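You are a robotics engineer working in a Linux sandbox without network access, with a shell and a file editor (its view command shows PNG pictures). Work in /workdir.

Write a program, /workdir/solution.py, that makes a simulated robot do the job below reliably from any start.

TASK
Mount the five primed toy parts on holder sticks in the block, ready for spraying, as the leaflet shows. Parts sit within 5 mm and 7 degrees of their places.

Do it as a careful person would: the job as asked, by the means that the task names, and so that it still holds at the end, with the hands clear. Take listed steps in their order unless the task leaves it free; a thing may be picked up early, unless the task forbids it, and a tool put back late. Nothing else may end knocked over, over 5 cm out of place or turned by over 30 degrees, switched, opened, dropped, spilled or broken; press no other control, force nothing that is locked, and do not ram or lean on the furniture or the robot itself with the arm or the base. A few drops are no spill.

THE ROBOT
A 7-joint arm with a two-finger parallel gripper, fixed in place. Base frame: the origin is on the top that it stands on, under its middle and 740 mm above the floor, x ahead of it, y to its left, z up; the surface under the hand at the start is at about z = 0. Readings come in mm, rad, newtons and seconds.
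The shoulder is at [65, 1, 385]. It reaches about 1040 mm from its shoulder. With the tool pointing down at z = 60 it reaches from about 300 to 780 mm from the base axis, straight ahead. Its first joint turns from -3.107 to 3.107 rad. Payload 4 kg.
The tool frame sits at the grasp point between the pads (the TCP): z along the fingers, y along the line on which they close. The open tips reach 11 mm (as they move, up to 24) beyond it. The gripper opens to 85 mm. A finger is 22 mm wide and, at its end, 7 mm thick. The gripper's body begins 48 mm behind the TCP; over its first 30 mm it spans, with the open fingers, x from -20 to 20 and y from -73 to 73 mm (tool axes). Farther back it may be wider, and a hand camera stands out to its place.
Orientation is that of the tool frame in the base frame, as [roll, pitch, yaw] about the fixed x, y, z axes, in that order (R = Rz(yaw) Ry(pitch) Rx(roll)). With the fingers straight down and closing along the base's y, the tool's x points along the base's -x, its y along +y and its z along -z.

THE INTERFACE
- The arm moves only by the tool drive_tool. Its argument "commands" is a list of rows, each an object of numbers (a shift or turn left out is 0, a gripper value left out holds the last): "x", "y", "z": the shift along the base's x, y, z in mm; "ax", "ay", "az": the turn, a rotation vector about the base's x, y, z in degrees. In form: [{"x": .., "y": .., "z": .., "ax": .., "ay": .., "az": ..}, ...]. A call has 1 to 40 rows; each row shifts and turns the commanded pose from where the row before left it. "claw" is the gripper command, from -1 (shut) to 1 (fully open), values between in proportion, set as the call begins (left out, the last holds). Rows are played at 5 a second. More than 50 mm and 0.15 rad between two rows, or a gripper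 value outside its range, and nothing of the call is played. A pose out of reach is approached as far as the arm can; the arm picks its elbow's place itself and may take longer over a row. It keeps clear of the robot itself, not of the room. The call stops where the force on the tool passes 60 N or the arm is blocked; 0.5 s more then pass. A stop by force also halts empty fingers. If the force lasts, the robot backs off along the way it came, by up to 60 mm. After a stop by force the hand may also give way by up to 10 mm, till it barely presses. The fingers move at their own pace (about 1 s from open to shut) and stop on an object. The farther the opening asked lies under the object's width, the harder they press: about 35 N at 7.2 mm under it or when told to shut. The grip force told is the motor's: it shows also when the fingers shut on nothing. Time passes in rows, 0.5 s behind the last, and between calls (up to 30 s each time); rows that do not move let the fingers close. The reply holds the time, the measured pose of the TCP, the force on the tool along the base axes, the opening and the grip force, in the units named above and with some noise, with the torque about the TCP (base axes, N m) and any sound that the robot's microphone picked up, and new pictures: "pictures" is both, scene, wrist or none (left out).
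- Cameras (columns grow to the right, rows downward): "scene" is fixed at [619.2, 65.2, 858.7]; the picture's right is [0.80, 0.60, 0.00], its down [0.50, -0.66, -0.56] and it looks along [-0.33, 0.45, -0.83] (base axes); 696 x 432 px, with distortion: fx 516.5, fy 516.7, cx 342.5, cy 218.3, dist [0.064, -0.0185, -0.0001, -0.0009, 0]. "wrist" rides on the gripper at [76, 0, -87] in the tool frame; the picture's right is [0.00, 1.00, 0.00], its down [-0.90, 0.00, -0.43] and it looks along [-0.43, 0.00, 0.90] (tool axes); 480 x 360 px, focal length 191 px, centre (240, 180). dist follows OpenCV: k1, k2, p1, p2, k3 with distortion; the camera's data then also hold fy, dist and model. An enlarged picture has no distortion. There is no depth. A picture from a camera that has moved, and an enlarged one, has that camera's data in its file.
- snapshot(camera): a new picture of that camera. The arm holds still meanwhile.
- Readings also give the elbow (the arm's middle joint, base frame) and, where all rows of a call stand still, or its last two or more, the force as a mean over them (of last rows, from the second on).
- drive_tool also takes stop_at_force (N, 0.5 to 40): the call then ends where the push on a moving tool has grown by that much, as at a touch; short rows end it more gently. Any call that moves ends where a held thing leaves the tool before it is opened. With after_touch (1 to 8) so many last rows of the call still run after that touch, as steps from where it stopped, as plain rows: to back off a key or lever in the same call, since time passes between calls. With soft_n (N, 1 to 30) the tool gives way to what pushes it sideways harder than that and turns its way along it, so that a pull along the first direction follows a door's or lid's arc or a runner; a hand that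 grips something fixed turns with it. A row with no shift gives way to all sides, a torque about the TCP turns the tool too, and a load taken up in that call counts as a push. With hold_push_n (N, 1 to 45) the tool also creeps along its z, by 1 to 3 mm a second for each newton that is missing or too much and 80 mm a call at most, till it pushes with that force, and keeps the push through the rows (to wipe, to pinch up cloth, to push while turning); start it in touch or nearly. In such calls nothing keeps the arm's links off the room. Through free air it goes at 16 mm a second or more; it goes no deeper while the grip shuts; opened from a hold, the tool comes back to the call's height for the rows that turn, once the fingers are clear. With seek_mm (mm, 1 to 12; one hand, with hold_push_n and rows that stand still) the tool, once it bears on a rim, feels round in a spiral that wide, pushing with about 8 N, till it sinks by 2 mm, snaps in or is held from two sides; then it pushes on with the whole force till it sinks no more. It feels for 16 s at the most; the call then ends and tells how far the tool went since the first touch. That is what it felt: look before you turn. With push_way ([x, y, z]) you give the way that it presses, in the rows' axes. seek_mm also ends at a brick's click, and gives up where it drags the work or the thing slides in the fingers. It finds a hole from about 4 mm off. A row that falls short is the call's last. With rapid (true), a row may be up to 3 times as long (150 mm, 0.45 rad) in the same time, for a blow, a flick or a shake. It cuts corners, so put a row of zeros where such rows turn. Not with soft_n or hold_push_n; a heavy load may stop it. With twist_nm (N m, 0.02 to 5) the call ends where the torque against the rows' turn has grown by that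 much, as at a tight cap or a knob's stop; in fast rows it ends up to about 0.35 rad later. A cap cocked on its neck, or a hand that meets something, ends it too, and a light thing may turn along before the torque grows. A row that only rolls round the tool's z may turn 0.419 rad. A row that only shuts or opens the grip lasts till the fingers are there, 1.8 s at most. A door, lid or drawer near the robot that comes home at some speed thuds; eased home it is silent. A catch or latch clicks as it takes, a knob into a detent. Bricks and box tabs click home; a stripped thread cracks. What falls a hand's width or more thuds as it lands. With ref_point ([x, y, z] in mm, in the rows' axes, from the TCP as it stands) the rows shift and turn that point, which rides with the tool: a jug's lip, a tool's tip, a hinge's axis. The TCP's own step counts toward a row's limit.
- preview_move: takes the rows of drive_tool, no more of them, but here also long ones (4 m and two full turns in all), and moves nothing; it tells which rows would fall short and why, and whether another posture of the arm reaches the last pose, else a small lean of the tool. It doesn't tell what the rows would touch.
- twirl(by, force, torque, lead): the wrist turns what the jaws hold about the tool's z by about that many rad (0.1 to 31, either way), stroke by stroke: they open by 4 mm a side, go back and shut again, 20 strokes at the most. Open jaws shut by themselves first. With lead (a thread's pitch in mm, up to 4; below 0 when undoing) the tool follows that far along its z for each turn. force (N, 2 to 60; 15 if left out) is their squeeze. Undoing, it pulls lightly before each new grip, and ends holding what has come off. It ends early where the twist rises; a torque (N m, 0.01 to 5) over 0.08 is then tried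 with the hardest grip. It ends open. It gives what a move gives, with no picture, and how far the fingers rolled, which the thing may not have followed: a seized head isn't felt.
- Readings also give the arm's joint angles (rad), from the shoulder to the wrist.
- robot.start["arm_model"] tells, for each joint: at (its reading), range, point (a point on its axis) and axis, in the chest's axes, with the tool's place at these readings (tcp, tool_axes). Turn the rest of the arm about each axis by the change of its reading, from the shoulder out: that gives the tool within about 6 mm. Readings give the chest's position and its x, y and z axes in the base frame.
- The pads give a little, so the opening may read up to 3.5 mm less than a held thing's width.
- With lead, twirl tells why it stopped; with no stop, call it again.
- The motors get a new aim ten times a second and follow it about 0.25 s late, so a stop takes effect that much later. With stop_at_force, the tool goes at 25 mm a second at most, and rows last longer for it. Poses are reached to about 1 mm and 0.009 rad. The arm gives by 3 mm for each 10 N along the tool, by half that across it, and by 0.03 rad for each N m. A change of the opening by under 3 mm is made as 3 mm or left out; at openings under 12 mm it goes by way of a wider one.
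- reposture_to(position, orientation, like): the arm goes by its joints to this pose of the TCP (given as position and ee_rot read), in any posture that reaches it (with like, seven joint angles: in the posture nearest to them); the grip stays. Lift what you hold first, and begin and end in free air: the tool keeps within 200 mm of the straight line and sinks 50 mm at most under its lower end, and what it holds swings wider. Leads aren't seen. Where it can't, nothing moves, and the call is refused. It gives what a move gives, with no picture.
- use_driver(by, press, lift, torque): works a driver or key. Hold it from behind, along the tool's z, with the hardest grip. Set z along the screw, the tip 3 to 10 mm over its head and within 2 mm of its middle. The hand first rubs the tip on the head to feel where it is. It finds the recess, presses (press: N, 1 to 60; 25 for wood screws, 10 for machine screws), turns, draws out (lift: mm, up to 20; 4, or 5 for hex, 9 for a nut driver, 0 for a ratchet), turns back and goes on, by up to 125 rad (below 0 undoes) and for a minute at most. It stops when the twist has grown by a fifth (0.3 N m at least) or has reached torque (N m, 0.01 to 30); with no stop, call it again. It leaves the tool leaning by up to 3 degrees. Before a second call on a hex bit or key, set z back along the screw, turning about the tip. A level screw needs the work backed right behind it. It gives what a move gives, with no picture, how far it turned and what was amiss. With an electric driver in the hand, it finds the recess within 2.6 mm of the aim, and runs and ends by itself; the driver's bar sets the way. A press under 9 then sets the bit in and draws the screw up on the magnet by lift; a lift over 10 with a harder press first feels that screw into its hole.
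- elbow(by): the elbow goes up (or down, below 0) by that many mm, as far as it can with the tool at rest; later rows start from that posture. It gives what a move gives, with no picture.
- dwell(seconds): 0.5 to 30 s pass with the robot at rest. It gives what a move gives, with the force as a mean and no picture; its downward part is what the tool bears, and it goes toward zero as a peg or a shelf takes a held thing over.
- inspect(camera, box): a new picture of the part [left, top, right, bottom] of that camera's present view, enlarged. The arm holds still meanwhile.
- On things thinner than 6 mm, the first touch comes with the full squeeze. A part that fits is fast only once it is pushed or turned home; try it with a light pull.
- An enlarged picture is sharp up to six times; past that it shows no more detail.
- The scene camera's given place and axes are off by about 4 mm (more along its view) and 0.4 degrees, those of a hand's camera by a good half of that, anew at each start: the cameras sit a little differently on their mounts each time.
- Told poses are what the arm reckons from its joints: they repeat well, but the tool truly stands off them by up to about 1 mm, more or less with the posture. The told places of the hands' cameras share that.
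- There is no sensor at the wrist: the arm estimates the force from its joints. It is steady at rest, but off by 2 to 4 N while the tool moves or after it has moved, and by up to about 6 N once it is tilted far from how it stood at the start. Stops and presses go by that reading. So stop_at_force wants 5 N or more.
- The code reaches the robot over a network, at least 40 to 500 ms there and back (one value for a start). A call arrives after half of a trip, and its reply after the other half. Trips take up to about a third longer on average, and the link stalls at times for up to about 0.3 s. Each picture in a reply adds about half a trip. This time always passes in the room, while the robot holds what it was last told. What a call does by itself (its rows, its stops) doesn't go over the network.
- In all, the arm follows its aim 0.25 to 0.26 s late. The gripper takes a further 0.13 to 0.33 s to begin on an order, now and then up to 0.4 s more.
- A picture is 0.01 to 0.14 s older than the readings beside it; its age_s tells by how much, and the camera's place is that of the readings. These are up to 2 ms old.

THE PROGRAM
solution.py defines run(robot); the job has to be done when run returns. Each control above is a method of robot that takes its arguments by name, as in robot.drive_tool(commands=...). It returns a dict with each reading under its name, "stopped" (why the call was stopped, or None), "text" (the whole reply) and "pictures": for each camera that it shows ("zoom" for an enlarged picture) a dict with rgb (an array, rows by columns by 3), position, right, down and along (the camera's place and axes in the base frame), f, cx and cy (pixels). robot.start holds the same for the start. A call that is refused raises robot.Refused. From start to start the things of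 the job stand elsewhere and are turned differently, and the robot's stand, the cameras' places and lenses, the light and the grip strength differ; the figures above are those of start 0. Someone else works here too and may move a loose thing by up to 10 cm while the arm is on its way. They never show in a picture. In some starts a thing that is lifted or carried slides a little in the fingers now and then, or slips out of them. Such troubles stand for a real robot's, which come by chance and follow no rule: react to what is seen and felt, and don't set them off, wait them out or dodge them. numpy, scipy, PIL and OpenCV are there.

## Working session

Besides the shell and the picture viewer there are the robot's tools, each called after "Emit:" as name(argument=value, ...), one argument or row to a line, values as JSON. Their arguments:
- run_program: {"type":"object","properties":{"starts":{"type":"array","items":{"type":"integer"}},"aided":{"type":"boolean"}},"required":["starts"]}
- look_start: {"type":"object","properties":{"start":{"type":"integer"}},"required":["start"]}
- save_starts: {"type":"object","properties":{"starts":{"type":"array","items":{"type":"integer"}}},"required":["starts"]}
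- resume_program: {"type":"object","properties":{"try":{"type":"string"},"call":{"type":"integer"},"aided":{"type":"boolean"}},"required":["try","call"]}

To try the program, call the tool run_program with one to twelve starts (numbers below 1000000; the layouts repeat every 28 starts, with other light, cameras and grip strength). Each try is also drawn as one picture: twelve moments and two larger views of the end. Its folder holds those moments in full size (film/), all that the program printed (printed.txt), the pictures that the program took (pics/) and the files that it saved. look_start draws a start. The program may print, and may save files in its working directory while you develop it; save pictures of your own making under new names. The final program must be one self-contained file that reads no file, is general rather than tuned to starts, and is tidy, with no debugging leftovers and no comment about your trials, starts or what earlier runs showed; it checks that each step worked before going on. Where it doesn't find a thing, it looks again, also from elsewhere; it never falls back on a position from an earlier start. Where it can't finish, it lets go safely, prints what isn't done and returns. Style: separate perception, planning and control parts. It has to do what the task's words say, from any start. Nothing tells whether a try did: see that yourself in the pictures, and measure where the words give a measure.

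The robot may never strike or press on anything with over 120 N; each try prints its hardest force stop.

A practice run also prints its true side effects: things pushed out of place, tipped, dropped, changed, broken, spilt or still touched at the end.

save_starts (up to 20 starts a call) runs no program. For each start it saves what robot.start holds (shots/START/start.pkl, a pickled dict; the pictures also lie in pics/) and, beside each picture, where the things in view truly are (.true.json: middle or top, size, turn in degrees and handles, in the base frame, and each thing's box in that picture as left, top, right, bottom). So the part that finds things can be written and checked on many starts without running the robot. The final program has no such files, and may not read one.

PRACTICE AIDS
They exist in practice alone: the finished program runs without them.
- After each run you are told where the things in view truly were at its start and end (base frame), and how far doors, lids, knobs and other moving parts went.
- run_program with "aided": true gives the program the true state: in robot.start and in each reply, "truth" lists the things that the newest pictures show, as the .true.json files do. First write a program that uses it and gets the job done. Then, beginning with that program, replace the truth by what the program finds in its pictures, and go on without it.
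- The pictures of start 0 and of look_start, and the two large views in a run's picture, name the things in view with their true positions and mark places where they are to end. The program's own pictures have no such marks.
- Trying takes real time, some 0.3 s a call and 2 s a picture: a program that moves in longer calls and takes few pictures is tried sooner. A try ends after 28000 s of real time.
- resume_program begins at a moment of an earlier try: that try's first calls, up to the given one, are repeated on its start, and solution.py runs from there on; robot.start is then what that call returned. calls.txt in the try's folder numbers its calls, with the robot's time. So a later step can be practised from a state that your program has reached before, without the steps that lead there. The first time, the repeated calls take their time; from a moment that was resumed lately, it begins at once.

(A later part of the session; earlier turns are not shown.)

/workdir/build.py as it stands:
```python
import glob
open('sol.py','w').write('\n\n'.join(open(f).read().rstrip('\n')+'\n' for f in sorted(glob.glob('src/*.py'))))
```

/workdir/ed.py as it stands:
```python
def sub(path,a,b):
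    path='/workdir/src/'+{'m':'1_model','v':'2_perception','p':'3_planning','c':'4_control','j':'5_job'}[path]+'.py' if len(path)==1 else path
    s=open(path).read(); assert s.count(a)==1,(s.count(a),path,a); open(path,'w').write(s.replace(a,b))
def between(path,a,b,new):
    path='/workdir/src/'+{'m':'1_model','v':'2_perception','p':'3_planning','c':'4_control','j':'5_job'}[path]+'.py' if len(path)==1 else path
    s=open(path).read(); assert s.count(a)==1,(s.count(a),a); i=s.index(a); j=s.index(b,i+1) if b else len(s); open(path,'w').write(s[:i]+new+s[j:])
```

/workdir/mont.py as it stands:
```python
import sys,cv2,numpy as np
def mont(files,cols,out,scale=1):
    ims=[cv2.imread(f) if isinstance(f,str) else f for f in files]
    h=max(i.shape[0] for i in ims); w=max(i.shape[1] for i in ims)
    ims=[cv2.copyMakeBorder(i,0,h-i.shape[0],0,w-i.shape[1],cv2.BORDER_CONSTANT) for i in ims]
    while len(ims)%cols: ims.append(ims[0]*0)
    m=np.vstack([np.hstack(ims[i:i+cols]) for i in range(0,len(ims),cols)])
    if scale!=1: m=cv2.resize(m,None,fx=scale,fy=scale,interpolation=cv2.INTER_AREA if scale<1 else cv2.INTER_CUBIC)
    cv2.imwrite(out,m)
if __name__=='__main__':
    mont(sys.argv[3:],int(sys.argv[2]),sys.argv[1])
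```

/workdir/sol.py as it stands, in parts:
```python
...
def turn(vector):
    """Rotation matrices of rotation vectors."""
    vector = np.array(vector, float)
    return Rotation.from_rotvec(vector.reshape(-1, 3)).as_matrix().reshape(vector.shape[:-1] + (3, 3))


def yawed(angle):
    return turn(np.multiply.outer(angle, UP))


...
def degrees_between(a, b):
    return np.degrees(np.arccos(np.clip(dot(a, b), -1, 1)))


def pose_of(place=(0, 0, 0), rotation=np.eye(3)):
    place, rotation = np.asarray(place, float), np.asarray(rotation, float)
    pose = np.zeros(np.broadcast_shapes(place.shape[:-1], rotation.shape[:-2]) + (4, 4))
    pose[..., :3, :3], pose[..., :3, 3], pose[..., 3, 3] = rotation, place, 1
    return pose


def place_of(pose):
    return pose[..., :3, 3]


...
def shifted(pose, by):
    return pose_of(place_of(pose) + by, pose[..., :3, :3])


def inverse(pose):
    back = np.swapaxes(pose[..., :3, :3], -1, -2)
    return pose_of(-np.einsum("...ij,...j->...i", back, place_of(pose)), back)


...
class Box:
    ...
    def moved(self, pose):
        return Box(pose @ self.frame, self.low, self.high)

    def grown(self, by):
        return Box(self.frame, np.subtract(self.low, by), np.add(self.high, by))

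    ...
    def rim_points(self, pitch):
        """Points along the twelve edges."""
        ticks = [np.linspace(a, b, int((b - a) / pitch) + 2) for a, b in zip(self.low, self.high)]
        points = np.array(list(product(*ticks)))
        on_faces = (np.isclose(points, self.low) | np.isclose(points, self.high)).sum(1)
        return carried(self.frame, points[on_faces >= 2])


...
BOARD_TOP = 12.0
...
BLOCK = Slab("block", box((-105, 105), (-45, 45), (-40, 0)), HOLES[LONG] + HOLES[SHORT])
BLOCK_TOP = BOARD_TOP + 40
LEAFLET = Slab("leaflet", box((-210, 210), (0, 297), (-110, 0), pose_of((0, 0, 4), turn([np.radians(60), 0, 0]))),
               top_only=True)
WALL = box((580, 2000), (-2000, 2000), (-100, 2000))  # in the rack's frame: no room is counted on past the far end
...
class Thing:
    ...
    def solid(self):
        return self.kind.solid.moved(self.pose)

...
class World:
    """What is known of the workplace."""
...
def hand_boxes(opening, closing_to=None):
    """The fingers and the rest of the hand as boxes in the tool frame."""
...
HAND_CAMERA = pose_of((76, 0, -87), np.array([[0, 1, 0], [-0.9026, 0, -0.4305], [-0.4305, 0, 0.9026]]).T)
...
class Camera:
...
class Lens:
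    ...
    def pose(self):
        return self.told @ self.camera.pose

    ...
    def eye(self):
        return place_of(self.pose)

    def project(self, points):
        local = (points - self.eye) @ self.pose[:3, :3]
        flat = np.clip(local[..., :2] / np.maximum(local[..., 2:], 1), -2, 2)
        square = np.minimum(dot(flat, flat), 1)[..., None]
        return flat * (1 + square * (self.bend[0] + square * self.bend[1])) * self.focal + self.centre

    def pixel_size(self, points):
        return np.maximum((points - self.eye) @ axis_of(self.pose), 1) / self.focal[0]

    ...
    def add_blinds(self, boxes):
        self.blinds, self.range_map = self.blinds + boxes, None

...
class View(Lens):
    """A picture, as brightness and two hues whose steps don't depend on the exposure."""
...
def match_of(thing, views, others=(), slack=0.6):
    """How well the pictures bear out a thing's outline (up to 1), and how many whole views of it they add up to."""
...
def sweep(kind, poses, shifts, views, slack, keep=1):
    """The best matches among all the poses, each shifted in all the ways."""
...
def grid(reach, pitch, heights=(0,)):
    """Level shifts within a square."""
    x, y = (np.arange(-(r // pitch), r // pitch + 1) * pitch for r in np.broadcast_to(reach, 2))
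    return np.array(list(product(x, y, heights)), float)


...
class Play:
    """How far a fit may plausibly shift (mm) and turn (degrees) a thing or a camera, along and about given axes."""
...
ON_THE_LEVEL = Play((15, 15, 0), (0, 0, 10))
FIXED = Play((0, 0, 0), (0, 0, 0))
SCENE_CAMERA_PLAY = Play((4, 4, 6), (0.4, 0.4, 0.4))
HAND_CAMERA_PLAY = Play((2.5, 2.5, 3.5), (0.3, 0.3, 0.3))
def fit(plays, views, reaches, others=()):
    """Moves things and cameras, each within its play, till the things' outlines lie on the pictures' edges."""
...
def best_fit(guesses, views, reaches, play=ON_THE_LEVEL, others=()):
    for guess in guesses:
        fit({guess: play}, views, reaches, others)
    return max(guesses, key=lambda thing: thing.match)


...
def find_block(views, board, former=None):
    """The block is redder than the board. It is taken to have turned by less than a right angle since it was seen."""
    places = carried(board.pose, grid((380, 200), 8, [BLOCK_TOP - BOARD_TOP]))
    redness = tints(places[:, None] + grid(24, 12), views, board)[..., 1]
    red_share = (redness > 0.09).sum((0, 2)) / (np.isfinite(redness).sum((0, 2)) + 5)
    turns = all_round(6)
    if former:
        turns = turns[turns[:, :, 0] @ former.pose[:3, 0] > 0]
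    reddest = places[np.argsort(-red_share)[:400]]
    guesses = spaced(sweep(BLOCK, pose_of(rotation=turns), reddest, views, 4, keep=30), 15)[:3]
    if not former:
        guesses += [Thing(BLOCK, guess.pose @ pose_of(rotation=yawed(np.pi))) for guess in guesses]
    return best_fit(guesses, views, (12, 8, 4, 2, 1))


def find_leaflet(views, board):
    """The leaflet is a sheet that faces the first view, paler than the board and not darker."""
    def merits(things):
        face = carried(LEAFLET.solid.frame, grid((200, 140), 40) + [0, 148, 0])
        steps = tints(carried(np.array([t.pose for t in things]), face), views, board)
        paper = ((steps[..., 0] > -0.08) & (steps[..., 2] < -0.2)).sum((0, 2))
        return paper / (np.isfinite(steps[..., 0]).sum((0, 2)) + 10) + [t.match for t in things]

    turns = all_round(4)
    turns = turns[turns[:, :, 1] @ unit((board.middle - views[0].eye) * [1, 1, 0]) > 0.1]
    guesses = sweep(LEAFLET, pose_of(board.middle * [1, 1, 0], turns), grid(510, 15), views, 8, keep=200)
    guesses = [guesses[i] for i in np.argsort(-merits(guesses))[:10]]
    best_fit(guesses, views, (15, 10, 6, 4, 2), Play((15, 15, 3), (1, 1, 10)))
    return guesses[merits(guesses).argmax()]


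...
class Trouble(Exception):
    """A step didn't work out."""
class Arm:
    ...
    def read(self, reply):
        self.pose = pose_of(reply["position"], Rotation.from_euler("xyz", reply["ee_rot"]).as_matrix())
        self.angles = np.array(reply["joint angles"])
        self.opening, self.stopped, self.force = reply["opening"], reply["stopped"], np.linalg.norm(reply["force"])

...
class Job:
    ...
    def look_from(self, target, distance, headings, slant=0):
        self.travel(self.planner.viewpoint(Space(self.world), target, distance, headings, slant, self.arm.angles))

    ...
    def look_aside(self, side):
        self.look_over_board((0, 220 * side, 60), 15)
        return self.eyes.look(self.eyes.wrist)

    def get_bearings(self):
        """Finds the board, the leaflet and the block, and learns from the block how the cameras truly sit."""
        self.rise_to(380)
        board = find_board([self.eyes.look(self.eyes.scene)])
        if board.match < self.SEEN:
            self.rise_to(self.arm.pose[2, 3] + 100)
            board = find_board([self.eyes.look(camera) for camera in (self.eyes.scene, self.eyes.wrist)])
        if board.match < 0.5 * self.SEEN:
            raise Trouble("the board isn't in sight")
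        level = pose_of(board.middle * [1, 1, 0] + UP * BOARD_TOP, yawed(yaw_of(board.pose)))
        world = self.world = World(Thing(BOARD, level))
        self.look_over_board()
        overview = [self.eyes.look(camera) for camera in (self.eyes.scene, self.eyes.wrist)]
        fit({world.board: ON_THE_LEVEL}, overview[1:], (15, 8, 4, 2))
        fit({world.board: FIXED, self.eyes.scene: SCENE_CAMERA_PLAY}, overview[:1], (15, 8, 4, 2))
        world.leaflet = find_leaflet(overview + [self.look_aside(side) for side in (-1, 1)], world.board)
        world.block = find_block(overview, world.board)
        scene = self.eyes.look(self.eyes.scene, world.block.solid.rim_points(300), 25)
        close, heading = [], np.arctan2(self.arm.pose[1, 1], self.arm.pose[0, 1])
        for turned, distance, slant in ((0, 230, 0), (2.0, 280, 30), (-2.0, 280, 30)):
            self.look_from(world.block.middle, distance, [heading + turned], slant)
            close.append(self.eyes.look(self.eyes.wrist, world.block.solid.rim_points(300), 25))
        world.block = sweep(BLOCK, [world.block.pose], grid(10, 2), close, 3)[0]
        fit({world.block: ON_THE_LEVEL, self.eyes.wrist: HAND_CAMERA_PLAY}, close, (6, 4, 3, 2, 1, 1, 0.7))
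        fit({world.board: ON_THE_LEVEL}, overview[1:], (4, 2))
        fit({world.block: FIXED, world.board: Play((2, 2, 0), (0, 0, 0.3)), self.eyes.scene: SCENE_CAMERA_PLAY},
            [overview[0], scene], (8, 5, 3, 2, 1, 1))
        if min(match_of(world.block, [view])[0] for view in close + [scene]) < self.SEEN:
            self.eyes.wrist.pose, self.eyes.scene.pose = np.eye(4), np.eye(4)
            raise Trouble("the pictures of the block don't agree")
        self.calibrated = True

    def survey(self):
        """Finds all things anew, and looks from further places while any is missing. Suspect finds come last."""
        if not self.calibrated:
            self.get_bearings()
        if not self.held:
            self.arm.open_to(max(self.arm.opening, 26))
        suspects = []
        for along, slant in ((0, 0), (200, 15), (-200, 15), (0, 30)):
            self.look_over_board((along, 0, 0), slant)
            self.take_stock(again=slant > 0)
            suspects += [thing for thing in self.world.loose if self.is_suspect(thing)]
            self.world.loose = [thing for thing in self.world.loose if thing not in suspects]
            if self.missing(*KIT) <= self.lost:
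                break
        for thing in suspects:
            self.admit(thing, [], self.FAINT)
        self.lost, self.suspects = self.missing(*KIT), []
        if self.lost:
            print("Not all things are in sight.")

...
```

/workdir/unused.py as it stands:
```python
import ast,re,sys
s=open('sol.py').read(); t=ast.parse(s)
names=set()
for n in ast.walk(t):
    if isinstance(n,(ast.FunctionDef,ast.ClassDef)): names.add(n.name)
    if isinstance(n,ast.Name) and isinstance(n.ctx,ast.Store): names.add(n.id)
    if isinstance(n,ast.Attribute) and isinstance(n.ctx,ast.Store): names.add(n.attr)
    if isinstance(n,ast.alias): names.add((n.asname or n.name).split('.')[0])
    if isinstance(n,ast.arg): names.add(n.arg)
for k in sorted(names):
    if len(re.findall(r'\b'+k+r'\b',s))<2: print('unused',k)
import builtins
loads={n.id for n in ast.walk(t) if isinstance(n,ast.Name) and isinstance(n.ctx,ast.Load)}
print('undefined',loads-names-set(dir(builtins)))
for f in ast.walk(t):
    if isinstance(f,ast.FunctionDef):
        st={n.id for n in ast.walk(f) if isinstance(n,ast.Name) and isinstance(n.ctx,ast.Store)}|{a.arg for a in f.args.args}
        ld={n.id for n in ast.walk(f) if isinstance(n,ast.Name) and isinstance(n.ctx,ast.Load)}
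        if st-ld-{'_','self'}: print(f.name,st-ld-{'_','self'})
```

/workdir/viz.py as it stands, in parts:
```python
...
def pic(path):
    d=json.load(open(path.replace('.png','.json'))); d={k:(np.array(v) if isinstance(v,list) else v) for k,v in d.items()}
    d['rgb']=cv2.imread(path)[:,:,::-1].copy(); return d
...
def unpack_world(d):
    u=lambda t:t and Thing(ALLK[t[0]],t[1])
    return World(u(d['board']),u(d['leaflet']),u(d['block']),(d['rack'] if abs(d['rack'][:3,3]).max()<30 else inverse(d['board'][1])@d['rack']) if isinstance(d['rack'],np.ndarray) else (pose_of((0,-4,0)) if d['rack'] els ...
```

```bash
cd /workdir && cat > t24.py <<'EOF'
import sys,glob,os,re
from viz import *
def load(run):
    d=f'/workdir/runs/{run}'; z=sorted(glob.glob(d+'/pics/*_zoom.png'))[:4]
    fb=sorted(glob.glob(d+'/o*_find_block.pkl')); st=sorted(glob.glob(d+'/o*_stock.pkl'))
    if not fb or not st or len(z)<4: return
    s=pickle.load(open(st[0],'rb')); w=unpack_world(s['world']); cam=s['views'][0]['cam'][1]
    return [pic(p) for p in z[1:]],w.block,cam
def old(block,close,cam):
    b=sweep(BLOCK,[block.pose],grid(10,2),close,3)[0]
    fit({b:ON_THE_LEVEL,cam:HAND_CAMERA_PLAY},close,(6,4,3,2,1,1,0.7)); return b
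def new(block,close,cam):
    return sol.calibrating_fit(Thing(BLOCK,block.pose),close)
rng=np.random.default_rng(int(sys.argv[1])); runs=[r for r in sorted(os.listdir('/workdir/runs')) if r[:3]>='025'][int(sys.argv[1])%2::2]
tot=np.zeros(3)
for run in runs:
    L=load(run)
    if not L: continue
    pics,truth,camtrue=L; row=[]
    mount=inverse(HAND_CAMERA)
    for k in range(5):
        err=pose_of(rng.normal(size=3)*[3,3,4],turn(np.radians(rng.normal(size=3)*.35))) if k else camtrue
        b0=Thing(BLOCK,pose_of(place_of(truth.pose)+np.r_[rng.normal(size=2)*4,0],yawed(np.radians(rng.normal()*.7))@truth.pose[:3,:3]))
        res=[]
        for f in (old,new):
            cam=Camera('wrist'); close=[]
            for p in pics:
                v=View(p,cam); true=v.told@camtrue; v.told=true@inverse(err)
                fi,re_=hand_boxes(85); v.add_blinds([b.grown(1.5).moved(true@inverse(camtrue)@mount) for b in fi+re_]); close.append(v)
            b=f(b0,close,cam); res.append((min(match_of(b,[v])[0] for v in close),np.linalg.norm(b.middle-truth.middle),np.linalg.norm(place_of(cam.pose)-place_of(err))))
        row.append('%.2f/%.1f/%.1f|%.2f/%.1f/%.1f'%(*res[0],*res[1])); tot+=[1,res[0][0]<.3,res[1][0]<.3]
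    print(run,'  '.join(row),flush=True)
print(tot)
EOF
cat > e14.py <<'EOF'
from ed import *
sub('v','''def find_leaflet(views, board):''','''def calibrating_fit(block, views):
    """Fits the block and the hand camera's mount to its views from several sides. Each view alone sees the block
    shifted by as much as the camera is off, and those shifts give the fit its start."""
    camera, slopes, offsets = views[0].camera, [0.2 * np.eye(5)[2:]], [np.zeros(3)]
    for view in views:
        seen = sweep(BLOCK, [block.pose], grid(22, 2), [view], 3)[0]
        fit({seen: Play((5, 5, 5), (0, 0, 2))}, [view], (6, 4, 2, 1))
        slopes.append(np.c_[np.eye(3)[:, :2], -view.pose[:3, :3]])
        offsets.append(seen.middle - block.middle)
    moves = np.linalg.lstsq(np.vstack(slopes), np.concatenate(offsets), rcond=None)[0]
    block, camera.pose = Thing(BLOCK, shifted(block.pose, [*moves[:2], 0])), camera.pose @ pose_of(moves[2:])
    fit({block: ON_THE_LEVEL, camera: HAND_CAMERA_PLAY}, views, (6, 4, 3, 2, 1, 1, 0.7))
    return block


def find_leaflet(views, board):''')
sub('j','''        world.block = sweep(BLOCK, [world.block.pose], grid(10, 2), close, 3)[0]
        fit({world.block: ON_THE_LEVEL, self.eyes.wrist: HAND_CAMERA_PLAY}, close, (6, 4, 3, 2, 1, 1, 0.7))
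''','''        world.block = calibrating_fit(world.block, close)
''')
EOF
python3 e14.py; python3 build.py; export OMP_NUM_THREADS=1; time (python3 t24.py 0 > a0.txt 2>&1 & python3 t24.py 1 > a1.txt 2>&1; wait); cat a0.txt a1.txt
```

```text
025_start28 0.58/0.1/0.0|0.58/0.1/0.5  0.57/0.1/1.0|0.56/0.0/1.7  0.07/4.7/4.5|0.57/0.2/1.2  0.57/0.1/0.6|0.57/0.1/0.7  0.58/0.2/1.0|0.58/0.1/0.6
025_start54 0.57/0.2/0.0|0.58/0.2/0.9  0.01/4.8/2.9|0.58/0.0/2.2  0.58/0.1/1.7|0.59/0.1/1.7  0.59/0.1/1.2|0.58/0.2/0.9  0.03/4.6/5.0|0.58/0.1/0.7
025_start64 0.53/0.2/0.1|0.53/0.2/0.8  0.52/0.2/1.4|0.52/0.3/1.5  0.05/3.9/3.4|0.52/0.2/0.7  0.00/4.6/3.7|0.52/0.3/1.5  0.01/4.8/5.2|0.53/0.2/0.4
026_start13 0.68/0.1/0.0|0.68/0.1/0.0  0.66/0.1/0.5|0.66/0.2/1.0  0.69/0.2/1.8|0.69/0.2/1.7  0.17/2.3/4.4|0.69/0.2/0.8  0.67/0.2/0.5|0.67/0.2/0.3
027_start2 0.53/0.2/0.0|0.53/0.1/0.2  0.09/6.5/7.1|0.55/0.1/0.4  0.01/7.7/6.1|0.54/0.1/1.5  0.53/0.1/1.8|0.53/0.2/1.1  0.03/4.6/2.4|0.50/0.3/3.1
028_start4 0.71/0.1/0.0|0.72/0.1/0.2  0.72/0.1/0.9|0.71/0.1/1.5  0.71/0.2/2.3|0.71/0.2/2.2  0.03/8.5/3.5|0.61/0.1/3.6  0.71/0.1/1.0|0.72/0.1/1.1
030_start9 0.62/0.3/0.0|0.62/0.3/0.2  0.10/7.2/10.9|0.62/0.3/1.4  -0.00/8.6/7.4|0.60/0.4/0.8  0.09/2.2/1.1|0.57/0.3/2.4  0.61/0.3/1.3|0.60/0.4/1.7
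031_start14 0.54/0.1/0.0|0.54/0.2/0.3  0.54/0.1/1.0|0.54/0.1/1.7  0.54/0.2/1.3|0.55/0.2/1.2  0.54/0.1/0.6|0.53/0.2/1.1  0.01/10.6/10.1|0.54/0.2/0.4
031_start18 0.64/0.3/0.0|0.63/0.3/0.2  0.63/0.3/1.0|0.63/0.3/1.2  0.63/0.3/0.2|0.64/0.3/0.3  0.64/0.2/0.7|0.64/0.3/0.9  0.62/0.3/0.8|0.62/0.3/0.9
032_start21 0.67/0.5/0.0|0.67/0.5/0.1  -0.01/5.4/3.7|0.66/0.5/0.6  0.66/0.5/1.0|0.67/0.5/0.9  0.67/0.5/0.2|0.65/0.6/1.3  -0.02/4.2/5.0|0.65/0.6/1.6
032_start23 0.49/0.1/0.1|0.49/0.1/0.3  0.46/0.1/1.7|0.46/0.1/2.4  0.10/2.3/4.3|0.47/0.0/1.8  0.48/0.2/1.8|0.49/0.1/0.9  0.03/5.5/6.3|0.49/0.1/2.9
033_start25 0.67/0.5/0.0|0.67/0.5/0.2  0.66/0.5/2.1|0.66/0.5/2.0  0.12/3.9/6.6|0.66/0.6/1.5  0.66/0.5/0.7|0.65/0.5/0.7  0.02/4.4/4.2|0.66/0.5/1.9
033_start57 0.64/0.1/0.0|0.65/0.1/0.5  0.64/0.2/1.9|0.65/0.1/1.8  0.62/0.1/1.4|0.63/0.0/1.2  0.64/0.1/0.6|0.64/0.1/0.6  0.07/4.5/2.9|0.63/0.1/2.4
034_start52 0.52/0.1/0.3|0.53/0.2/0.9  0.53/0.2/1.7|0.53/0.2/1.9  0.53/0.1/0.9|0.53/0.1/1.2  0.52/0.2/0.5|0.52/0.1/0.2  -0.08/4.4/4.5|0.53/0.1/1.2
034_start56 0.50/0.3/0.0|0.50/0.3/0.8  0.50/0.3/0.9|0.50/0.3/0.8  0.52/0.3/0.5|0.52/0.3/1.0  0.51/0.2/1.1|0.52/0.3/1.0  0.51/0.4/1.8|0.51/0.4/2.1
[75. 23.  0.]
025_start29 0.62/0.1/0.0|0.62/0.1/0.2  -0.00/2.4/3.2|0.63/0.1/1.3  0.62/0.1/0.5|0.62/0.1/0.3  0.01/10.4/7.2|0.57/0.3/4.0  0.04/6.9/5.4|0.59/0.1/2.0
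025_start62 0.48/0.2/0.0|0.48/0.2/0.7  0.48/0.2/0.6|0.48/0.2/0.1  0.47/0.2/0.9|0.46/0.2/1.4  0.48/0.2/1.0|0.48/0.2/1.4  0.48/0.2/0.8|0.49/0.3/1.7
025_start68 0.45/0.1/0.0|0.45/0.1/0.2  0.01/9.3/7.9|0.44/0.1/1.0  0.45/0.1/0.3|0.46/0.2/0.7  0.44/0.2/0.6|0.44/0.2/1.1  0.45/0.1/1.5|0.44/0.1/0.3
026_start20 0.68/0.2/0.0|0.68/0.2/0.2  -0.00/11.0/7.6|0.65/0.4/2.8  0.67/0.3/1.1|0.67/0.3/0.9  0.04/4.6/2.7|0.68/0.2/1.4  0.68/0.2/0.9|0.68/0.2/1.1
027_start7 0.59/0.4/0.0|0.59/0.4/0.2  0.59/0.4/0.5|0.59/0.4/1.3  0.59/0.4/0.5|0.59/0.4/0.4  0.58/0.4/0.7|0.58/0.4/0.2  0.60/0.4/0.3|0.59/0.4/0.6
028_start5 0.69/0.1/0.0|0.68/0.1/0.4  0.66/0.1/1.3|0.63/0.2/1.8  0.07/2.4/4.1|0.68/0.1/0.7  0.69/0.1/0.2|0.69/0.1/0.2  0.68/0.1/1.3|0.68/0.1/1.3
030_start10 0.56/0.3/0.0|0.56/0.2/0.5  0.56/0.3/0.9|0.56/0.3/0.3  0.56/0.2/0.5|0.56/0.3/0.5  0.56/0.3/0.4|0.56/0.3/0.5  0.57/0.3/1.2|0.57/0.3/1.0
031_start11 0.54/0.2/0.0|0.54/0.2/0.4  0.54/0.1/0.7|0.54/0.2/1.5  0.53/0.2/1.0|0.52/0.2/1.4  0.54/0.2/2.0|0.54/0.2/2.7  0.53/0.1/1.5|0.53/0.1/1.8
031_start17 0.52/0.3/0.0|0.53/0.3/0.2  0.48/0.3/2.7|0.48/0.4/2.8  0.53/0.3/0.8|0.53/0.3/0.6  0.51/0.4/1.8|0.51/0.4/1.3  0.52/0.4/0.6|0.51/0.4/0.7
032_start19 0.66/0.3/0.0|0.65/0.3/0.4  0.66/0.3/0.8|0.65/0.3/1.2  0.65/0.3/1.0|0.64/0.3/1.3  0.62/0.3/1.1|0.63/0.3/1.4  0.65/0.3/1.0|0.65/0.3/0.8
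032_start22 0.65/0.5/0.0|0.65/0.5/0.2  0.65/0.5/0.6|0.65/0.5/0.3  0.63/0.6/1.4|0.64/0.6/0.8  0.09/2.1/4.1|0.62/0.6/2.1  0.65/0.5/0.1|0.65/0.5/0.3
033_start24 0.59/0.1/0.0|0.59/0.1/0.2  -0.02/4.2/4.1|0.60/0.1/1.3  0.58/0.0/1.2|0.59/0.1/0.8  0.59/0.2/1.3|0.59/0.2/1.0  -0.00/4.3/5.5|0.57/0.0/1.6
033_start56 0.51/0.3/0.0|0.51/0.3/0.7  0.53/0.3/1.6|0.53/0.3/1.3  0.52/0.3/3.2|0.52/0.4/3.9  0.53/0.3/1.2|0.52/0.2/1.5  0.07/3.2/1.4|0.47/0.1/3.5
034_start31 0.51/0.6/0.0|0.51/0.6/0.4  0.50/0.6/1.5|0.50/0.5/1.6  0.03/5.0/3.0|0.49/0.7/4.1  0.09/6.2/7.8|0.51/0.6/0.9  -0.01/6.5/6.5|0.51/0.6/1.2
034_start54 0.58/0.1/0.0|0.58/0.1/0.9  0.59/0.1/2.4|0.59/0.0/1.9  0.58/0.1/1.2|0.58/0.1/1.6  0.00/8.3/5.7|0.58/0.1/2.3  0.07/4.6/5.7|0.58/0.1/0.9
[75. 16.  0.]
real	0m34.462s
user	1m2.756s
sys	0m1.455s
```

```bash
cd /workdir && cat > t25.py <<'EOF'
import sys,glob,os,re
from viz import *
class FakeArm:
    pose=np.eye(4)
def load(run):
    d=f'/workdir/runs/{run}'; z=sorted(glob.glob(d+'/pics/*.png'))[2:11]
    fl=sorted(glob.glob(d+'/o*_find_leaflet.pkl')); st=sorted(glob.glob(d+'/o*_stock.pkl'))
    if not fl or not st or [p.split('_')[-1][:-4] for p in z]!='scene scene wrist wrist wrist zoom zoom zoom zoom'.split(): return
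    s=pickle.load(open(st[0],'rb')); w=unpack_world(s['world']); f=pickle.load(open(fl[0],'rb'))
    return [pic(p) for p in z],w,s['views'][0]['cam'][1],s['views'][1]['cam'][1],[[Box(*b) for b in v['blinds']] for v in f['views']]
class FakeEyes:
    def __init__(s,pics,true,err,blinds):
        s.scene,s.wrist=Camera('scene'),Camera('wrist'); s.pics=list(pics); s.true,s.err,s.blinds=true,err,blinds; s.n=0
    def look(s,cam,*a):
        v=View(s.pics[s.n],cam); t0=v.told; v.told=t0@s.true[cam.name]@inverse(s.err[cam.name])
        if cam.name=='wrist':
            fi,re_=hand_boxes(85); v.add_blinds([b.grown(1.5).moved(t0@inverse(HAND_CAMERA)) for b in fi+re_])
        if 1<=s.n<=4: v.blinds=list(s.blinds[s.n-1])
        s.n+=1; return v
rng=np.random.default_rng(int(sys.argv[1])); runs=sys.argv[3:] or [r for r in sorted(os.listdir('/workdir/runs')) if r[:3]>='025'][int(sys.argv[1])%2::2]
for run in runs:
    L=load(run)
    if not L: print(run,'skipped'); continue
    pics,truth,cw,cs,blinds=L; row=[]
    for k in range(int(sys.argv[2])):
        err={'wrist':pose_of(rng.normal(size=3)*[2.5,2.5,3.5],turn(np.radians(rng.normal(size=3)*.28))),'scene':pose_of(rng.normal(size=3)*[4.5,4.5,7],turn(np.radians(rng.normal(size=3)*.45)))}
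        j=Job.__new__(Job); j.arm=FakeArm(); j.eyes=FakeEyes(pics,{'wrist':cw,'scene':cs},err,blinds); j.rise_to=lambda h:0; j.look_from=lambda *a:0
        class P: shunned=[]
        j.planner=P()
        try:
            j.get_bearings(); w=j.world
            e=lambda a,b:(np.linalg.norm(a.middle-b.middle),degrees_between(a.pose[:3,0],b.pose[:3,0]))
            sc=err['scene']; p=truth.block.middle+[[0,0,0],[0,0,100],[200,0,0],[0,200,0]]
            l0=View(pics[0],Camera('scene',cs)); l1=View(pics[0],j.eyes.scene); l1.told=l0.told@cs@inverse(sc)
            px=np.linalg.norm(l0.project(p)-l1.project(p),axis=1)*l0.pixel_size(p)
            bo=e(w.board,truth.board); bo=(bo[0],min(bo[1],180-bo[1]))
            row.append('bl%.1f/%.0f bo%.1f/%.1f lf%.0f/%.0f sc%.1f'%(*e(w.block,truth.block),*bo,*e(w.leaflet,truth.leaflet),px.max()))
        except Trouble as t: row.append('TROUBLE '+str(t)[:25])
        except IndexError: row.append('RELOOK')
    print(run,' | '.join(row),flush=True)
EOF
export OMP_NUM_THREADS=1; time (timeout 560 python3 t25.py 0 2 > a0.txt 2>&1 & timeout 560 python3 t25.py 1 2 > a1.txt 2>&1; wait); cat a0.txt a1.txt
```

```text
025_start28 bl0.2/0 bo0.2/0.0 lf6/1 sc0.4 | bl0.2/0 bo0.3/0.1 lf9/1 sc0.6
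025_start54 bl0.2/0 bo0.2/0.1 lf9/0 sc0.3 | bl0.1/1 bo1.2/0.4 lf9/1 sc1.0
025_start64 TROUBLE the pictures of the block | TROUBLE the pictures of the block
026_start13 bl0.1/0 bo0.3/0.3 lf8/0 sc1.6 | bl0.1/1 bo0.5/0.5 lf3/1 sc2.4
027_start2 bl0.1/0 bo0.3/0.1 lf3/1 sc0.7 | bl0.2/0 bo0.1/0.0 lf6/1 sc0.1
028_start4 bl0.2/0 bo0.4/0.1 lf10/1 sc0.3 | bl0.1/0 bo1.1/0.1 lf7/0 sc1.0
029_start4 skipped
030_start9 bl0.4/0 bo0.1/0.2 lf8/0 sc1.1 | bl0.4/0 bo1.3/0.1 lf2/1 sc0.3
031_start14 bl0.1/0 bo0.4/0.0 lf6/0 sc0.7 | TROUBLE the pictures of the block
031_start18 TROUBLE the pictures of the block | bl0.3/0 bo1.2/0.4 lf4/0 sc1.5
032_start21 TROUBLE the pictures of the block | TROUBLE the pictures of the block
032_start23 TROUBLE the pictures of the block | TROUBLE the pictures of the block
033_start25 bl0.5/0 bo1.4/0.2 lf6/0 sc0.9 | TROUBLE the pictures of the block
033_start57 bl0.1/0 bo0.7/0.3 lf5/1 sc0.9 | TROUBLE the pictures of the block
034_start52 bl0.1/0 bo0.9/0.0 lf3/1 sc0.2 | bl0.1/0 bo0.8/0.1 lf3/1 sc0.3
034_start56 bl0.4/0 bo0.6/0.2 lf8/0 sc0.6 | bl0.2/0 bo0.2/0.1 lf9/3 sc0.9
025_start29 bl0.2/0 bo0.2/0.1 lf6/0 sc0.6 | bl0.1/0 bo0.1/0.0 lf5/1 sc0.1
025_start62 TROUBLE the pictures of the block | bl0.2/0 bo0.2/0.0 lf10/0 sc0.2
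025_start68 bl0.2/0 bo0.6/0.3 lf5/0 sc0.9 | bl0.2/0 bo0.8/0.2 lf3/0 sc0.4
026_start20 bl0.2/0 bo0.3/0.3 lf5/1 sc1.1 | bl0.3/0 bo0.2/0.1 lf6/1 sc0.2
027_start7 bl0.4/0 bo0.3/0.2 lf5/1 sc0.9 | bl0.4/0 bo0.3/0.2 lf4/0 sc0.7
028_start5 TROUBLE the pictures of the block | bl0.0/0 bo0.6/0.2 lf3/0 sc0.6
030_start10 bl0.3/0 bo0.8/0.3 lf3/0 sc1.0 | bl0.2/0 bo0.7/0.1 lf4/1 sc0.4
031_start11 bl0.2/0 bo0.1/0.1 lf2/0 sc0.3 | bl0.1/0 bo0.1/0.3 lf8/0 sc1.1
031_start17 TROUBLE the pictures of the block | bl0.5/0 bo1.3/0.1 lf11/0 sc0.5
032_start19 bl0.3/0 bo0.5/0.1 lf8/0 sc0.6 | bl0.3/0 bo0.6/0.4 lf9/1 sc1.1
032_start22 bl0.6/0 bo0.8/0.2 lf6/2 sc1.2 | bl0.5/0 bo0.4/0.0 lf7/0 sc0.2
033_start24 TROUBLE the pictures of the block | bl0.1/0 bo0.2/0.1 lf4/0 sc0.5
033_start56 bl0.2/0 bo0.6/0.2 lf9/0 sc0.4 | bl0.3/0 bo0.1/0.1 lf5/0 sc1.1
034_start31 TROUBLE the pictures of the block | bl0.6/0 bo0.5/0.3 lf4/0 sc0.6
034_start54 bl0.1/0 bo0.3/0.3 lf13/0 sc0.8 | bl0.0/0 bo0.8/0.0 lf10/0 sc0.2
real	9m18.968s
user	17m45.162s
sys	0m23.222s
```

```bash
cd /workdir && python3 - <<'EOF'
s=open('t25.py').read()
s=s.replace("        j.planner=P()\n","""        j.planner=P(); sol.find_leaflet=lambda *a:truth.leaflet; INFO=[]
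        sol.find_board=lambda views:best_fit([Thing(BOARD,shifted(truth.board.pose,[3,3,0]))],views,(25,15,8,4,2),Play((15,15,3),(0.3,0.3,10)))
        def fb(*a):
            r=FB(*a); INFO.append('found %.1f/%.0f'%(np.linalg.norm(r.middle-truth.block.middle),degrees_between(r.pose[:3,0],truth.block.pose[:3,0]))); return r
        sol.find_block=fb
        def mo(t,v,*a,**k):
            r=MO(t,v,*a,**k)
            if len(v)==1 and not a and t is j.world.block: INFO.append('%.2f'%r[0])
            return r
        sol.match_of=mo; j.world=World(None)
""").replace("rng=np.random","FB=sol.find_block; MO=sol.match_of\nrng=np.random").replace("row.append('TROUBLE '+str(t)[:25])","row.append('TROUBLE '+' '.join(INFO)+' scene err '+str(place_of(err['scene']).round(0))+' bo %.1f bl %.1f'%(np.linalg.norm(j.world.board.middle-truth.board.middle),np.linalg.norm(j.world.block.middle-truth.block.middle)))")
open('t26.py','w').write(s)
EOF
export OMP_NUM_THREADS=1; time (timeout 560 python3 t26.py 0 3 025_start64 031_start14 031_start18 032_start21 032_start23 033_start25 > a0.txt 2>&1 & timeout 560 python3 t26.py 1 3 025_start62 028_start5 031_start17 033_start24 034_start31 033_start57 > a1.txt 2>&1; wait); cat a0.txt a1.txt
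```

```text
025_start64 bl0.2/0 bo0.2/0.1 lf0/0 sc0.5 | bl0.3/0 bo0.5/0.1 lf0/0 sc0.5 | bl0.3/0 bo0.2/0.1 lf0/0 sc0.3
031_start14 bl0.2/1 bo0.4/0.5 lf0/0 sc1.2 | bl0.2/0 bo0.1/0.2 lf0/0 sc0.6 | TROUBLE found 21.4/1 0.65 0.55 0.60 0.22 scene err [7. 6. 4.] bo 0.9 bl 0.2
031_start18 bl0.3/0 bo1.1/0.3 lf0/0 sc1.1 | bl0.2/1 bo1.1/0.5 lf0/0 sc1.8 | bl0.3/0 bo1.2/0.2 lf0/0 sc1.3
032_start21 TROUBLE found 14.2/1 0.67 0.69 0.71 0.07 scene err [ 3. -3. 10.] bo 13.0 bl 0.5 | bl0.6/0 bo0.7/0.1 lf0/0 sc0.5 | bl0.5/0 bo0.5/0.1 lf0/0 sc0.6
032_start23 bl0.1/0 bo0.3/0.3 lf0/0 sc1.0 | bl0.2/0 bo0.4/0.1 lf0/0 sc0.3 | bl0.1/0 bo0.5/0.0 lf0/0 sc0.4
033_start25 bl0.5/0 bo1.2/0.2 lf0/0 sc0.8 | bl0.5/0 bo1.2/0.0 lf0/0 sc0.2 | bl0.4/0 bo1.4/0.3 lf0/0 sc2.0
025_start62 bl0.3/0 bo0.1/0.0 lf0/0 sc0.3 | bl0.2/0 bo0.1/0.1 lf0/0 sc0.3 | TROUBLE found 18.4/0 0.54 0.49 0.52 0.27 scene err [10. -5. -3.] bo 2.8 bl 0.2
028_start5 bl0.1/0 bo0.5/0.0 lf0/0 sc0.4 | bl0.1/0 bo0.4/0.2 lf0/0 sc0.9 | bl0.1/0 bo0.7/0.1 lf0/0 sc0.4
031_start17 bl0.4/0 bo1.3/0.3 lf0/0 sc1.1 | bl0.4/0 bo1.2/0.1 lf0/0 sc0.2 | bl0.4/0 bo1.5/0.3 lf0/0 sc0.7
033_start24 bl0.1/0 bo0.5/0.2 lf0/0 sc1.0 | TROUBLE found 9.9/5 0.64 0.59 0.65 0.12 scene err [-6.  3. -6.] bo 8.0 bl 0.1 | bl0.1/0 bo0.3/0.1 lf0/0 sc0.5
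034_start31 bl0.6/0 bo0.7/0.3 lf0/0 sc0.9 | bl0.6/0 bo2.9/0.2 lf0/0 sc0.7 | bl0.6/0 bo0.8/0.1 lf0/0 sc0.8
033_start57 TROUBLE found 8.8/0 0.67 0.59 0.64 0.12 scene err [ -4.   0. -11.] bo 7.3 bl 0.2 | TROUBLE found 25.0/0 0.67 0.64 0.68 0.13 scene err [ 2. -5. 13.] bo 19.9 bl 0.2 | bl0.1/0 bo0.7/0.0 lf0/0 sc0.3
real	0m28.803s
user	0m56.239s
sys	0m0.710s
```

```bash
cd /workdir && cat > e15.py <<'EOF'
from ed import *
between('v','def calibrating_fit(','def find_leaflet(','''def apparent_shift(block, view):
    """How far from its place one view alone sees the block."""
    seen = sweep(BLOCK, [block.pose], grid(30, 2), [view], 3)[0]
    fit({seen: Play((5, 5, 5), (0, 0, 2))}, [view], (6, 4, 2, 1))
    return seen.middle - block.middle


def calibrate_hand_camera(block, views):
    """Fits the hand camera's mount, and the block that it returns, to views from several sides. Each of them sees the
    block shifted by as much as the camera is off, and those shifts give the fit its start."""
    camera, shifts = views[0].camera, [apparent_shift(block, view) for view in views] + [np.zeros(3)]
    slopes = [np.c_[np.eye(3)[:, :2], -view.pose[:3, :3]] for view in views] + [0.2 * np.eye(5)[2:]]
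    moves = np.linalg.lstsq(np.vstack(slopes), np.concatenate(shifts), rcond=None)[0]
    block, camera.pose = Thing(BLOCK, shifted(block.pose, [*moves[:2], 0])), camera.pose @ pose_of(moves[2:])
    fit({block: ON_THE_LEVEL, camera: HAND_CAMERA_PLAY}, views, (6, 4, 3, 2))
    block = best_fit([block, Thing(BLOCK, block.pose @ HALF_TURN)], views, (2, 1))
    fit({block: ON_THE_LEVEL, camera: HAND_CAMERA_PLAY}, views, (2, 1, 1, 0.7))
    return block


def calibrate_scene_camera(world, wide, close):
    """Fits the scene camera's mount to a wide view of the board and a close one of the block, whose place is known."""
    camera = close.camera
    camera.pose = np.eye(4)
    camera.pose = pose_of(-apparent_shift(world.block, close) @ close.told[:3, :3])
    fit({world.block: FIXED, world.board: Play((2, 2, 0), (0, 0, 0.3)), camera: SCENE_CAMERA_PLAY}, [wide, close],
        (8, 5, 3, 2, 1, 1))


''')
sub('v','''guess.pose @ pose_of(rotation=yawed(np.pi)))''','''guess.pose @ HALF_TURN)''')
sub('v','''(15, 10, 6, 4, 2), Play((15, 15, 3), (1, 1, 10)))''','''(15, 10, 6, 4, 2), LEAFLET_PLAY)''')
sub('v','''SCENE_CAMERA_PLAY = ''','''LEAFLET_PLAY = Play((15, 15, 3), (1, 1, 10))
SCENE_CAMERA_PLAY = ''')
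sub('v','''FIXED = Play((0, 0, 0), (0, 0, 0))
''','''FIXED = Play((0, 0, 0), (0, 0, 0))
''')
sub('m','''BLOCK_TOP = BOARD_TOP + 40
''','''BLOCK_TOP = BOARD_TOP + 40
HALF_TURN = pose_of(rotation=yawed(np.pi))
''')
sub('j','''"""Finds the board, the leaflet and the block, and learns from the block how the cameras truly sit."""''','''"""Finds the board, the leaflet and the block."""''')
between('j','''        world.leaflet = find_leaflet(overview''','''    def survey(self)''','''        wide = overview + [self.look_aside(side) for side in (-1, 1)]
        world.leaflet = find_leaflet(wide, world.board)
        world.block = find_block(overview, world.board)
        self.calibrate(overview)
        fit({world.leaflet: LEAFLET_PLAY}, wide, (10, 6, 4, 2))

    def calibrate(self, overview):
        """Learns from close looks at the block how the cameras truly sit. A second try looks from other places."""
        world, eyes = self.world, self.eyes
        scene = eyes.look(eyes.scene, world.block.solid.rim_points(300), 40)
        close, poses, heading = [], [], np.arctan2(self.arm.pose[1, 1], self.arm.pose[0, 1])
        for turned, distance, slant in ((0, 230, 0), (2.0, 280, 30), (-2.0, 280, 30)):
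            self.look_from(world.block.middle, distance, [heading + turned], slant)
            close.append(eyes.look(eyes.wrist, world.block.solid.rim_points(300), 30))
            poses.append(self.arm.pose)
        world.block = calibrate_hand_camera(world.block, close)
        fit({world.board: ON_THE_LEVEL}, overview[1:], (15, 8, 4, 2))
        calibrate_scene_camera(world, overview[0], scene)
        if min(match_of(world.block, [view])[0] for view in close + [scene]) < self.SEEN:
            eyes.wrist.pose, eyes.scene.pose = np.eye(4), np.eye(4)
            self.planner.shunned += poses
            raise Trouble("the pictures of the block don't agree")
        self.calibrated = True

''')
EOF
python3 e15.py; python3 build.py; python3 unused.py; awk 'length>120' src/*.py; sed -i 's/    pose=np.eye(4)$/    pose=np.eye(4)/' t26.py; export OMP_NUM_THREADS=1; time (timeout 560 python3 t26.py 0 6 > a0.txt 2>&1 & timeout 560 python3 t26.py 1 6 > a1.txt 2>&1; wait); cat a0.txt a1.txt | sed 's/ lf/ L/g'
```

```text
undefined {'trouble'}
025_start28 bl0.2/0 bo3.0/0.2 L0/0 sc1.5 | bl0.2/0 bo0.8/0.2 L0/0 sc1.2 | bl0.2/0 bo0.3/0.1 L0/0 sc0.8 | RELOOK | bl0.2/0 bo32.3/0.2 L0/0 sc1.0 | RELOOK
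025_start54 bl0.1/0 bo0.5/0.1 L0/0 sc0.5 | bl0.1/0 bo0.7/0.4 L0/0 sc1.7 | bl0.1/0 bo0.8/0.0 L0/0 sc1.0 | bl0.1/0 bo0.3/0.2 L0/0 sc0.8 | bl0.2/0 bo0.7/0.3 L0/0 sc0.9 | bl0.1/0 bo0.6/0.1 L0/0 sc0.4
025_start64 bl0.3/0 bo0.8/0.3 L0/0 sc0.9 | bl0.3/0 bo0.2/0.2 L0/0 sc0.7 | bl0.2/0 bo27.4/1.3 L0/0 sc1.7 | bl0.3/0 bo0.2/0.1 L0/0 sc1.0 | bl0.3/0 bo0.2/0.0 L0/0 sc0.7 | bl0.3/0 bo0.4/0.3 L0/0 sc1.2
026_start13 bl0.2/0 bo0.4/0.3 L0/0 sc1.2 | bl0.2/0 bo32.5/1.3 L0/0 sc2.7 | bl0.2/0 bo29.3/0.1 L0/0 sc1.1 | bl0.1/0 bo0.4/0.0 L0/0 sc0.6 | bl0.1/0 bo0.1/0.0 L0/0 sc1.0 | bl0.2/0 bo0.9/0.2 L0/0 sc0.8
027_start2 bl0.1/0 bo0.6/0.0 L0/0 sc0.9 | bl0.1/0 bo0.4/0.1 L0/0 sc0.8 | bl0.2/0 bo0.4/0.1 L0/0 sc0.5 | bl0.2/0 bo0.1/0.0 L0/0 sc0.1 | bl0.1/0 bo2.4/0.0 L0/0 sc1.2 | bl0.2/0 bo0.2/0.0 L0/0 sc0.1
028_start4 bl0.1/0 bo0.9/0.1 L0/0 sc0.4 | bl0.1/0 bo0.3/0.1 L0/0 sc0.9 | bl0.1/0 bo0.2/0.3 L0/0 sc1.1 | bl0.1/0 bo1.5/0.0 L0/0 sc1.0 | bl0.1/1 bo1.4/0.4 L0/0 sc1.1 | bl0.1/0 bo1.4/0.0 L0/0 sc1.3
029_start4 skipped
030_start9 bl0.3/0 bo2.1/0.3 L0/0 sc1.7 | bl0.3/0 bo0.8/0.1 L0/0 sc0.1 | bl0.3/0 bo1.4/0.3 L0/0 sc1.0 | bl0.3/0 bo1.7/0.1 L0/0 sc4.2 | bl0.3/0 bo0.8/0.2 L0/0 sc0.6 | bl0.4/0 bo4.4/0.6 L0/0 sc2.1
031_start14 bl0.1/0 bo1.4/0.1 L0/0 sc0.5 | bl0.1/0 bo1.8/0.1 L0/0 sc1.2 | bl0.1/1 bo0.7/0.2 L0/0 sc0.9 | bl0.1/0 bo1.3/0.2 L0/0 sc0.6 | bl0.2/0 bo1.0/0.2 L0/0 sc0.6 | bl0.1/0 bo0.7/0.2 L0/0 sc0.8
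031_start18 bl0.2/0 bo0.5/0.3 L0/0 sc1.1 | bl0.2/0 bo0.7/0.3 L0/0 sc1.3 | bl0.2/0 bo0.8/0.1 L0/0 sc0.8 | bl0.3/0 bo0.9/0.0 L0/0 sc0.7 | bl0.3/0 bo0.9/0.2 L0/0 sc1.1 | bl0.2/0 bo1.8/0.0 L0/0 sc1.6
032_start21 bl0.6/0 bo0.3/0.1 L0/0 sc0.4 | bl0.6/0 bo0.9/0.4 L0/0 sc1.2 | bl0.5/0 bo1.3/0.1 L0/0 sc0.8 | bl0.5/0 bo28.4/0.2 L0/0 sc1.1 | bl0.6/0 bo0.5/0.0 L0/0 sc0.3 | bl0.6/0 bo0.9/0.2 L0/0 sc0.8
032_start23 bl0.1/0 bo0.2/0.2 L0/0 sc0.8 | bl0.1/0 bo1.8/0.1 L0/0 sc0.7 | RELOOK | bl0.0/0 bo0.3/0.3 L0/0 sc0.7 | bl0.1/1 bo4.5/0.5 L0/0 sc3.4 | bl0.1/0 bo0.2/0.0 L0/0 sc0.6
033_start25 bl0.5/0 bo1.3/0.1 L0/0 sc0.4 | bl0.5/0 bo0.9/0.3 L0/0 sc0.7 | bl0.5/0 bo0.8/0.2 L0/0 sc1.2 | bl0.5/0 bo1.2/0.0 L0/0 sc0.4 | bl0.5/0 bo1.1/0.4 L0/0 sc1.3 | bl0.5/0 bo0.7/0.1 L0/0 sc1.1
033_start57 bl0.1/0 bo1.0/0.2 L0/0 sc0.9 | bl0.1/0 bo0.8/0.2 L0/0 sc0.6 | bl0.0/0 bo1.0/0.0 L0/0 sc0.4 | bl0.1/0 bo1.4/0.4 L0/0 sc2.3 | bl0.1/0 bo23.4/0.5 L0/0 sc1.0 | bl0.1/0 bo43.7/0.4 L0/0 sc2.5
034_start52 bl0.2/0 bo0.8/0.2 L0/0 sc2.8 | bl0.1/0 bo0.6/0.1 L0/0 sc0.4 | bl0.1/0 bo0.5/0.1 L0/0 sc0.6 | RELOOK | bl0.1/0 bo2.1/0.0 L0/0 sc0.8 | bl0.2/0 bo0.6/0.1 L0/0 sc0.7
034_start56 bl0.3/0 bo0.5/0.1 L0/0 sc0.2 | bl0.3/0 bo0.9/0.2 L0/0 sc1.3 | bl0.3/0 bo0.6/0.0 L0/0 sc0.8 | bl0.4/0 bo18.7/0.2 L0/0 sc0.5 | bl0.4/0 bo0.8/0.2 L0/0 sc0.9 | bl0.3/0 bo18.0/0.2 L0/0 sc2.1
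025_start29 bl0.1/0 bo0.2/0.0 L0/0 sc0.5 | bl0.1/0 bo0.1/0.2 L0/0 sc0.8 | bl0.1/0 bo0.8/0.1 L0/0 sc1.9 | bl0.1/0 bo0.3/0.0 L0/0 sc0.2 | bl0.1/0 bo0.2/0.3 L0/0 sc1.0 | bl0.1/0 bo0.1/0.1 L0/0 sc0.6
025_start62 bl0.1/0 bo0.6/0.4 L0/0 sc1.3 | bl0.2/0 bo0.6/0.0 L0/0 sc1.0 | bl0.2/0 bo0.4/0.1 L0/0 sc0.7 | bl0.2/0 bo0.7/0.2 L0/0 sc1.3 | bl0.2/1 bo1.9/0.4 L0/0 sc1.7 | bl0.2/0 bo0.8/0.2 L0/0 sc0.9
025_start68 bl0.1/0 bo0.9/0.2 L0/0 sc1.0 | bl0.1/0 bo2.2/0.0 L0/0 sc1.6 | bl0.1/0 bo0.8/0.1 L0/0 sc0.8 | bl0.1/0 bo0.6/0.3 L0/0 sc1.0 | bl0.2/0 bo19.2/0.4 L0/0 sc1.8 | bl0.0/0 bo0.9/0.0 L0/0 sc0.5
026_start20 bl0.2/0 bo0.4/0.1 L0/0 sc1.1 | bl0.2/0 bo0.6/0.4 L0/0 sc1.5 | bl0.3/0 bo1.4/0.3 L0/0 sc1.2 | bl0.2/0 bo1.1/0.1 L0/0 sc1.2 | bl0.3/0 bo1.3/0.4 L0/0 sc2.4 | bl0.3/0 bo1.2/0.2 L0/0 sc0.9
027_start7 bl1.0/0 bo0.7/0.1 L0/0 sc1.2 | bl0.3/0 bo1.0/0.2 L0/0 sc0.6 | bl0.3/0 bo0.5/0.2 L0/0 sc0.5 | bl0.3/0 bo1.2/0.4 L0/0 sc1.2 | bl0.3/0 bo0.2/0.1 L0/0 sc0.8 | bl0.3/0 bo0.7/0.0 L0/0 sc0.6
028_start5 bl0.1/0 bo21.7/0.2 L0/0 sc1.6 | bl0.1/0 bo1.3/0.2 L0/0 sc1.9 | bl0.1/0 bo0.4/0.3 L0/0 sc1.3 | bl0.1/0 bo0.8/0.1 L0/0 sc1.0 | bl0.1/0 bo0.2/0.2 L0/0 sc0.5 | bl0.1/0 bo0.6/0.0 L0/0 sc0.7
030_start10 bl0.3/0 bo0.5/0.1 L0/0 sc0.8 | bl0.2/0 bo1.2/0.3 L0/0 sc1.3 | bl0.2/0 bo0.8/0.2 L0/0 sc0.6 | bl0.3/0 bo0.6/0.3 L0/0 sc1.1 | bl0.2/0 bo1.7/0.3 L0/0 sc1.6 | bl0.3/1 bo24.0/1.3 L0/0 sc2.8
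031_start11 bl0.2/0 bo0.7/0.1 L0/0 sc0.9 | bl0.2/0 bo0.5/0.1 L0/0 sc0.6 | bl0.2/0 bo38.8/1.3 L0/0 sc1.4 | bl0.2/0 bo0.9/0.1 L0/0 sc1.2 | bl0.1/0 bo0.8/0.1 L0/0 sc0.9 | bl0.1/0 bo0.6/0.5 L0/0 sc2.7
031_start17 bl0.3/0 bo1.6/0.3 L0/0 sc1.3 | bl0.3/0 bo1.9/0.3 L0/0 sc1.0 | bl0.4/0 bo0.6/0.5 L0/0 sc1.8 | bl0.4/0 bo1.7/0.1 L0/0 sc0.6 | bl0.5/0 bo1.5/0.1 L0/0 sc0.9 | bl0.3/0 bo1.2/0.1 L0/0 sc2.6
032_start19 bl0.3/0 bo0.2/0.1 L0/0 sc0.9 | bl0.3/0 bo4.8/0.1 L0/0 sc2.7 | bl0.3/0 bo0.5/0.2 L0/0 sc1.7 | bl0.3/1 bo1.3/0.7 L0/0 sc1.6 | RELOOK | bl0.2/0 bo0.7/0.2 L0/0 sc0.2
032_start22 bl0.5/0 bo21.5/0.1 L0/0 sc1.2 | bl0.5/0 bo0.9/0.4 L0/0 sc1.4 | bl0.5/0 bo0.6/0.0 L0/0 sc0.2 | bl0.5/0 bo0.7/0.2 L0/0 sc0.7 | bl0.5/0 bo2.8/0.5 L0/0 sc2.1 | bl0.5/0 bo0.9/0.2 L0/0 sc1.3
033_start24 bl0.1/0 bo1.0/0.7 L0/0 sc2.4 | bl0.1/0 bo0.7/0.3 L0/0 sc1.0 | bl0.1/0 bo0.5/0.1 L0/0 sc0.8 | bl0.1/0 bo0.9/0.2 L0/0 sc0.6 | bl0.1/0 bo1.4/0.1 L0/0 sc0.8 | bl0.1/0 bo0.6/0.2 L0/0 sc1.1
033_start56 bl0.2/0 bo0.8/0.3 L0/0 sc1.4 | bl0.2/0 bo1.4/0.4 L0/0 sc1.3 | bl0.3/0 bo1.4/0.1 L0/0 sc1.4 | bl0.2/1 bo0.2/0.4 L0/0 sc2.3 | bl0.2/0 bo0.7/0.2 L0/0 sc0.9 | bl0.2/0 bo0.8/0.3 L0/0 sc1.2
034_start31 bl0.6/0 bo0.9/0.1 L0/0 sc0.6 | bl0.6/0 bo1.5/0.3 L0/0 sc1.3 | bl0.6/0 bo0.6/0.3 L0/0 sc1.5 | bl0.6/0 bo0.1/0.2 L0/0 sc1.1 | bl0.6/1 bo0.5/0.5 L0/0 sc1.2 | bl0.6/0 bo37.9/0.1 L0/0 sc2.4
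034_start54 bl0.2/0 bo0.5/0.2 L0/0 sc0.6 | bl0.1/0 bo0.4/0.1 L0/0 sc1.8 | RELOOK | bl0.1/0 bo1.6/0.2 L0/0 sc0.8 | bl0.1/0 bo1.6/0.6 L0/0 sc1.6 | bl0.1/0 bo1.5/0.0 L0/0 sc1.1
real	2m43.848s
user	5m16.731s
sys	0m5.507s
```

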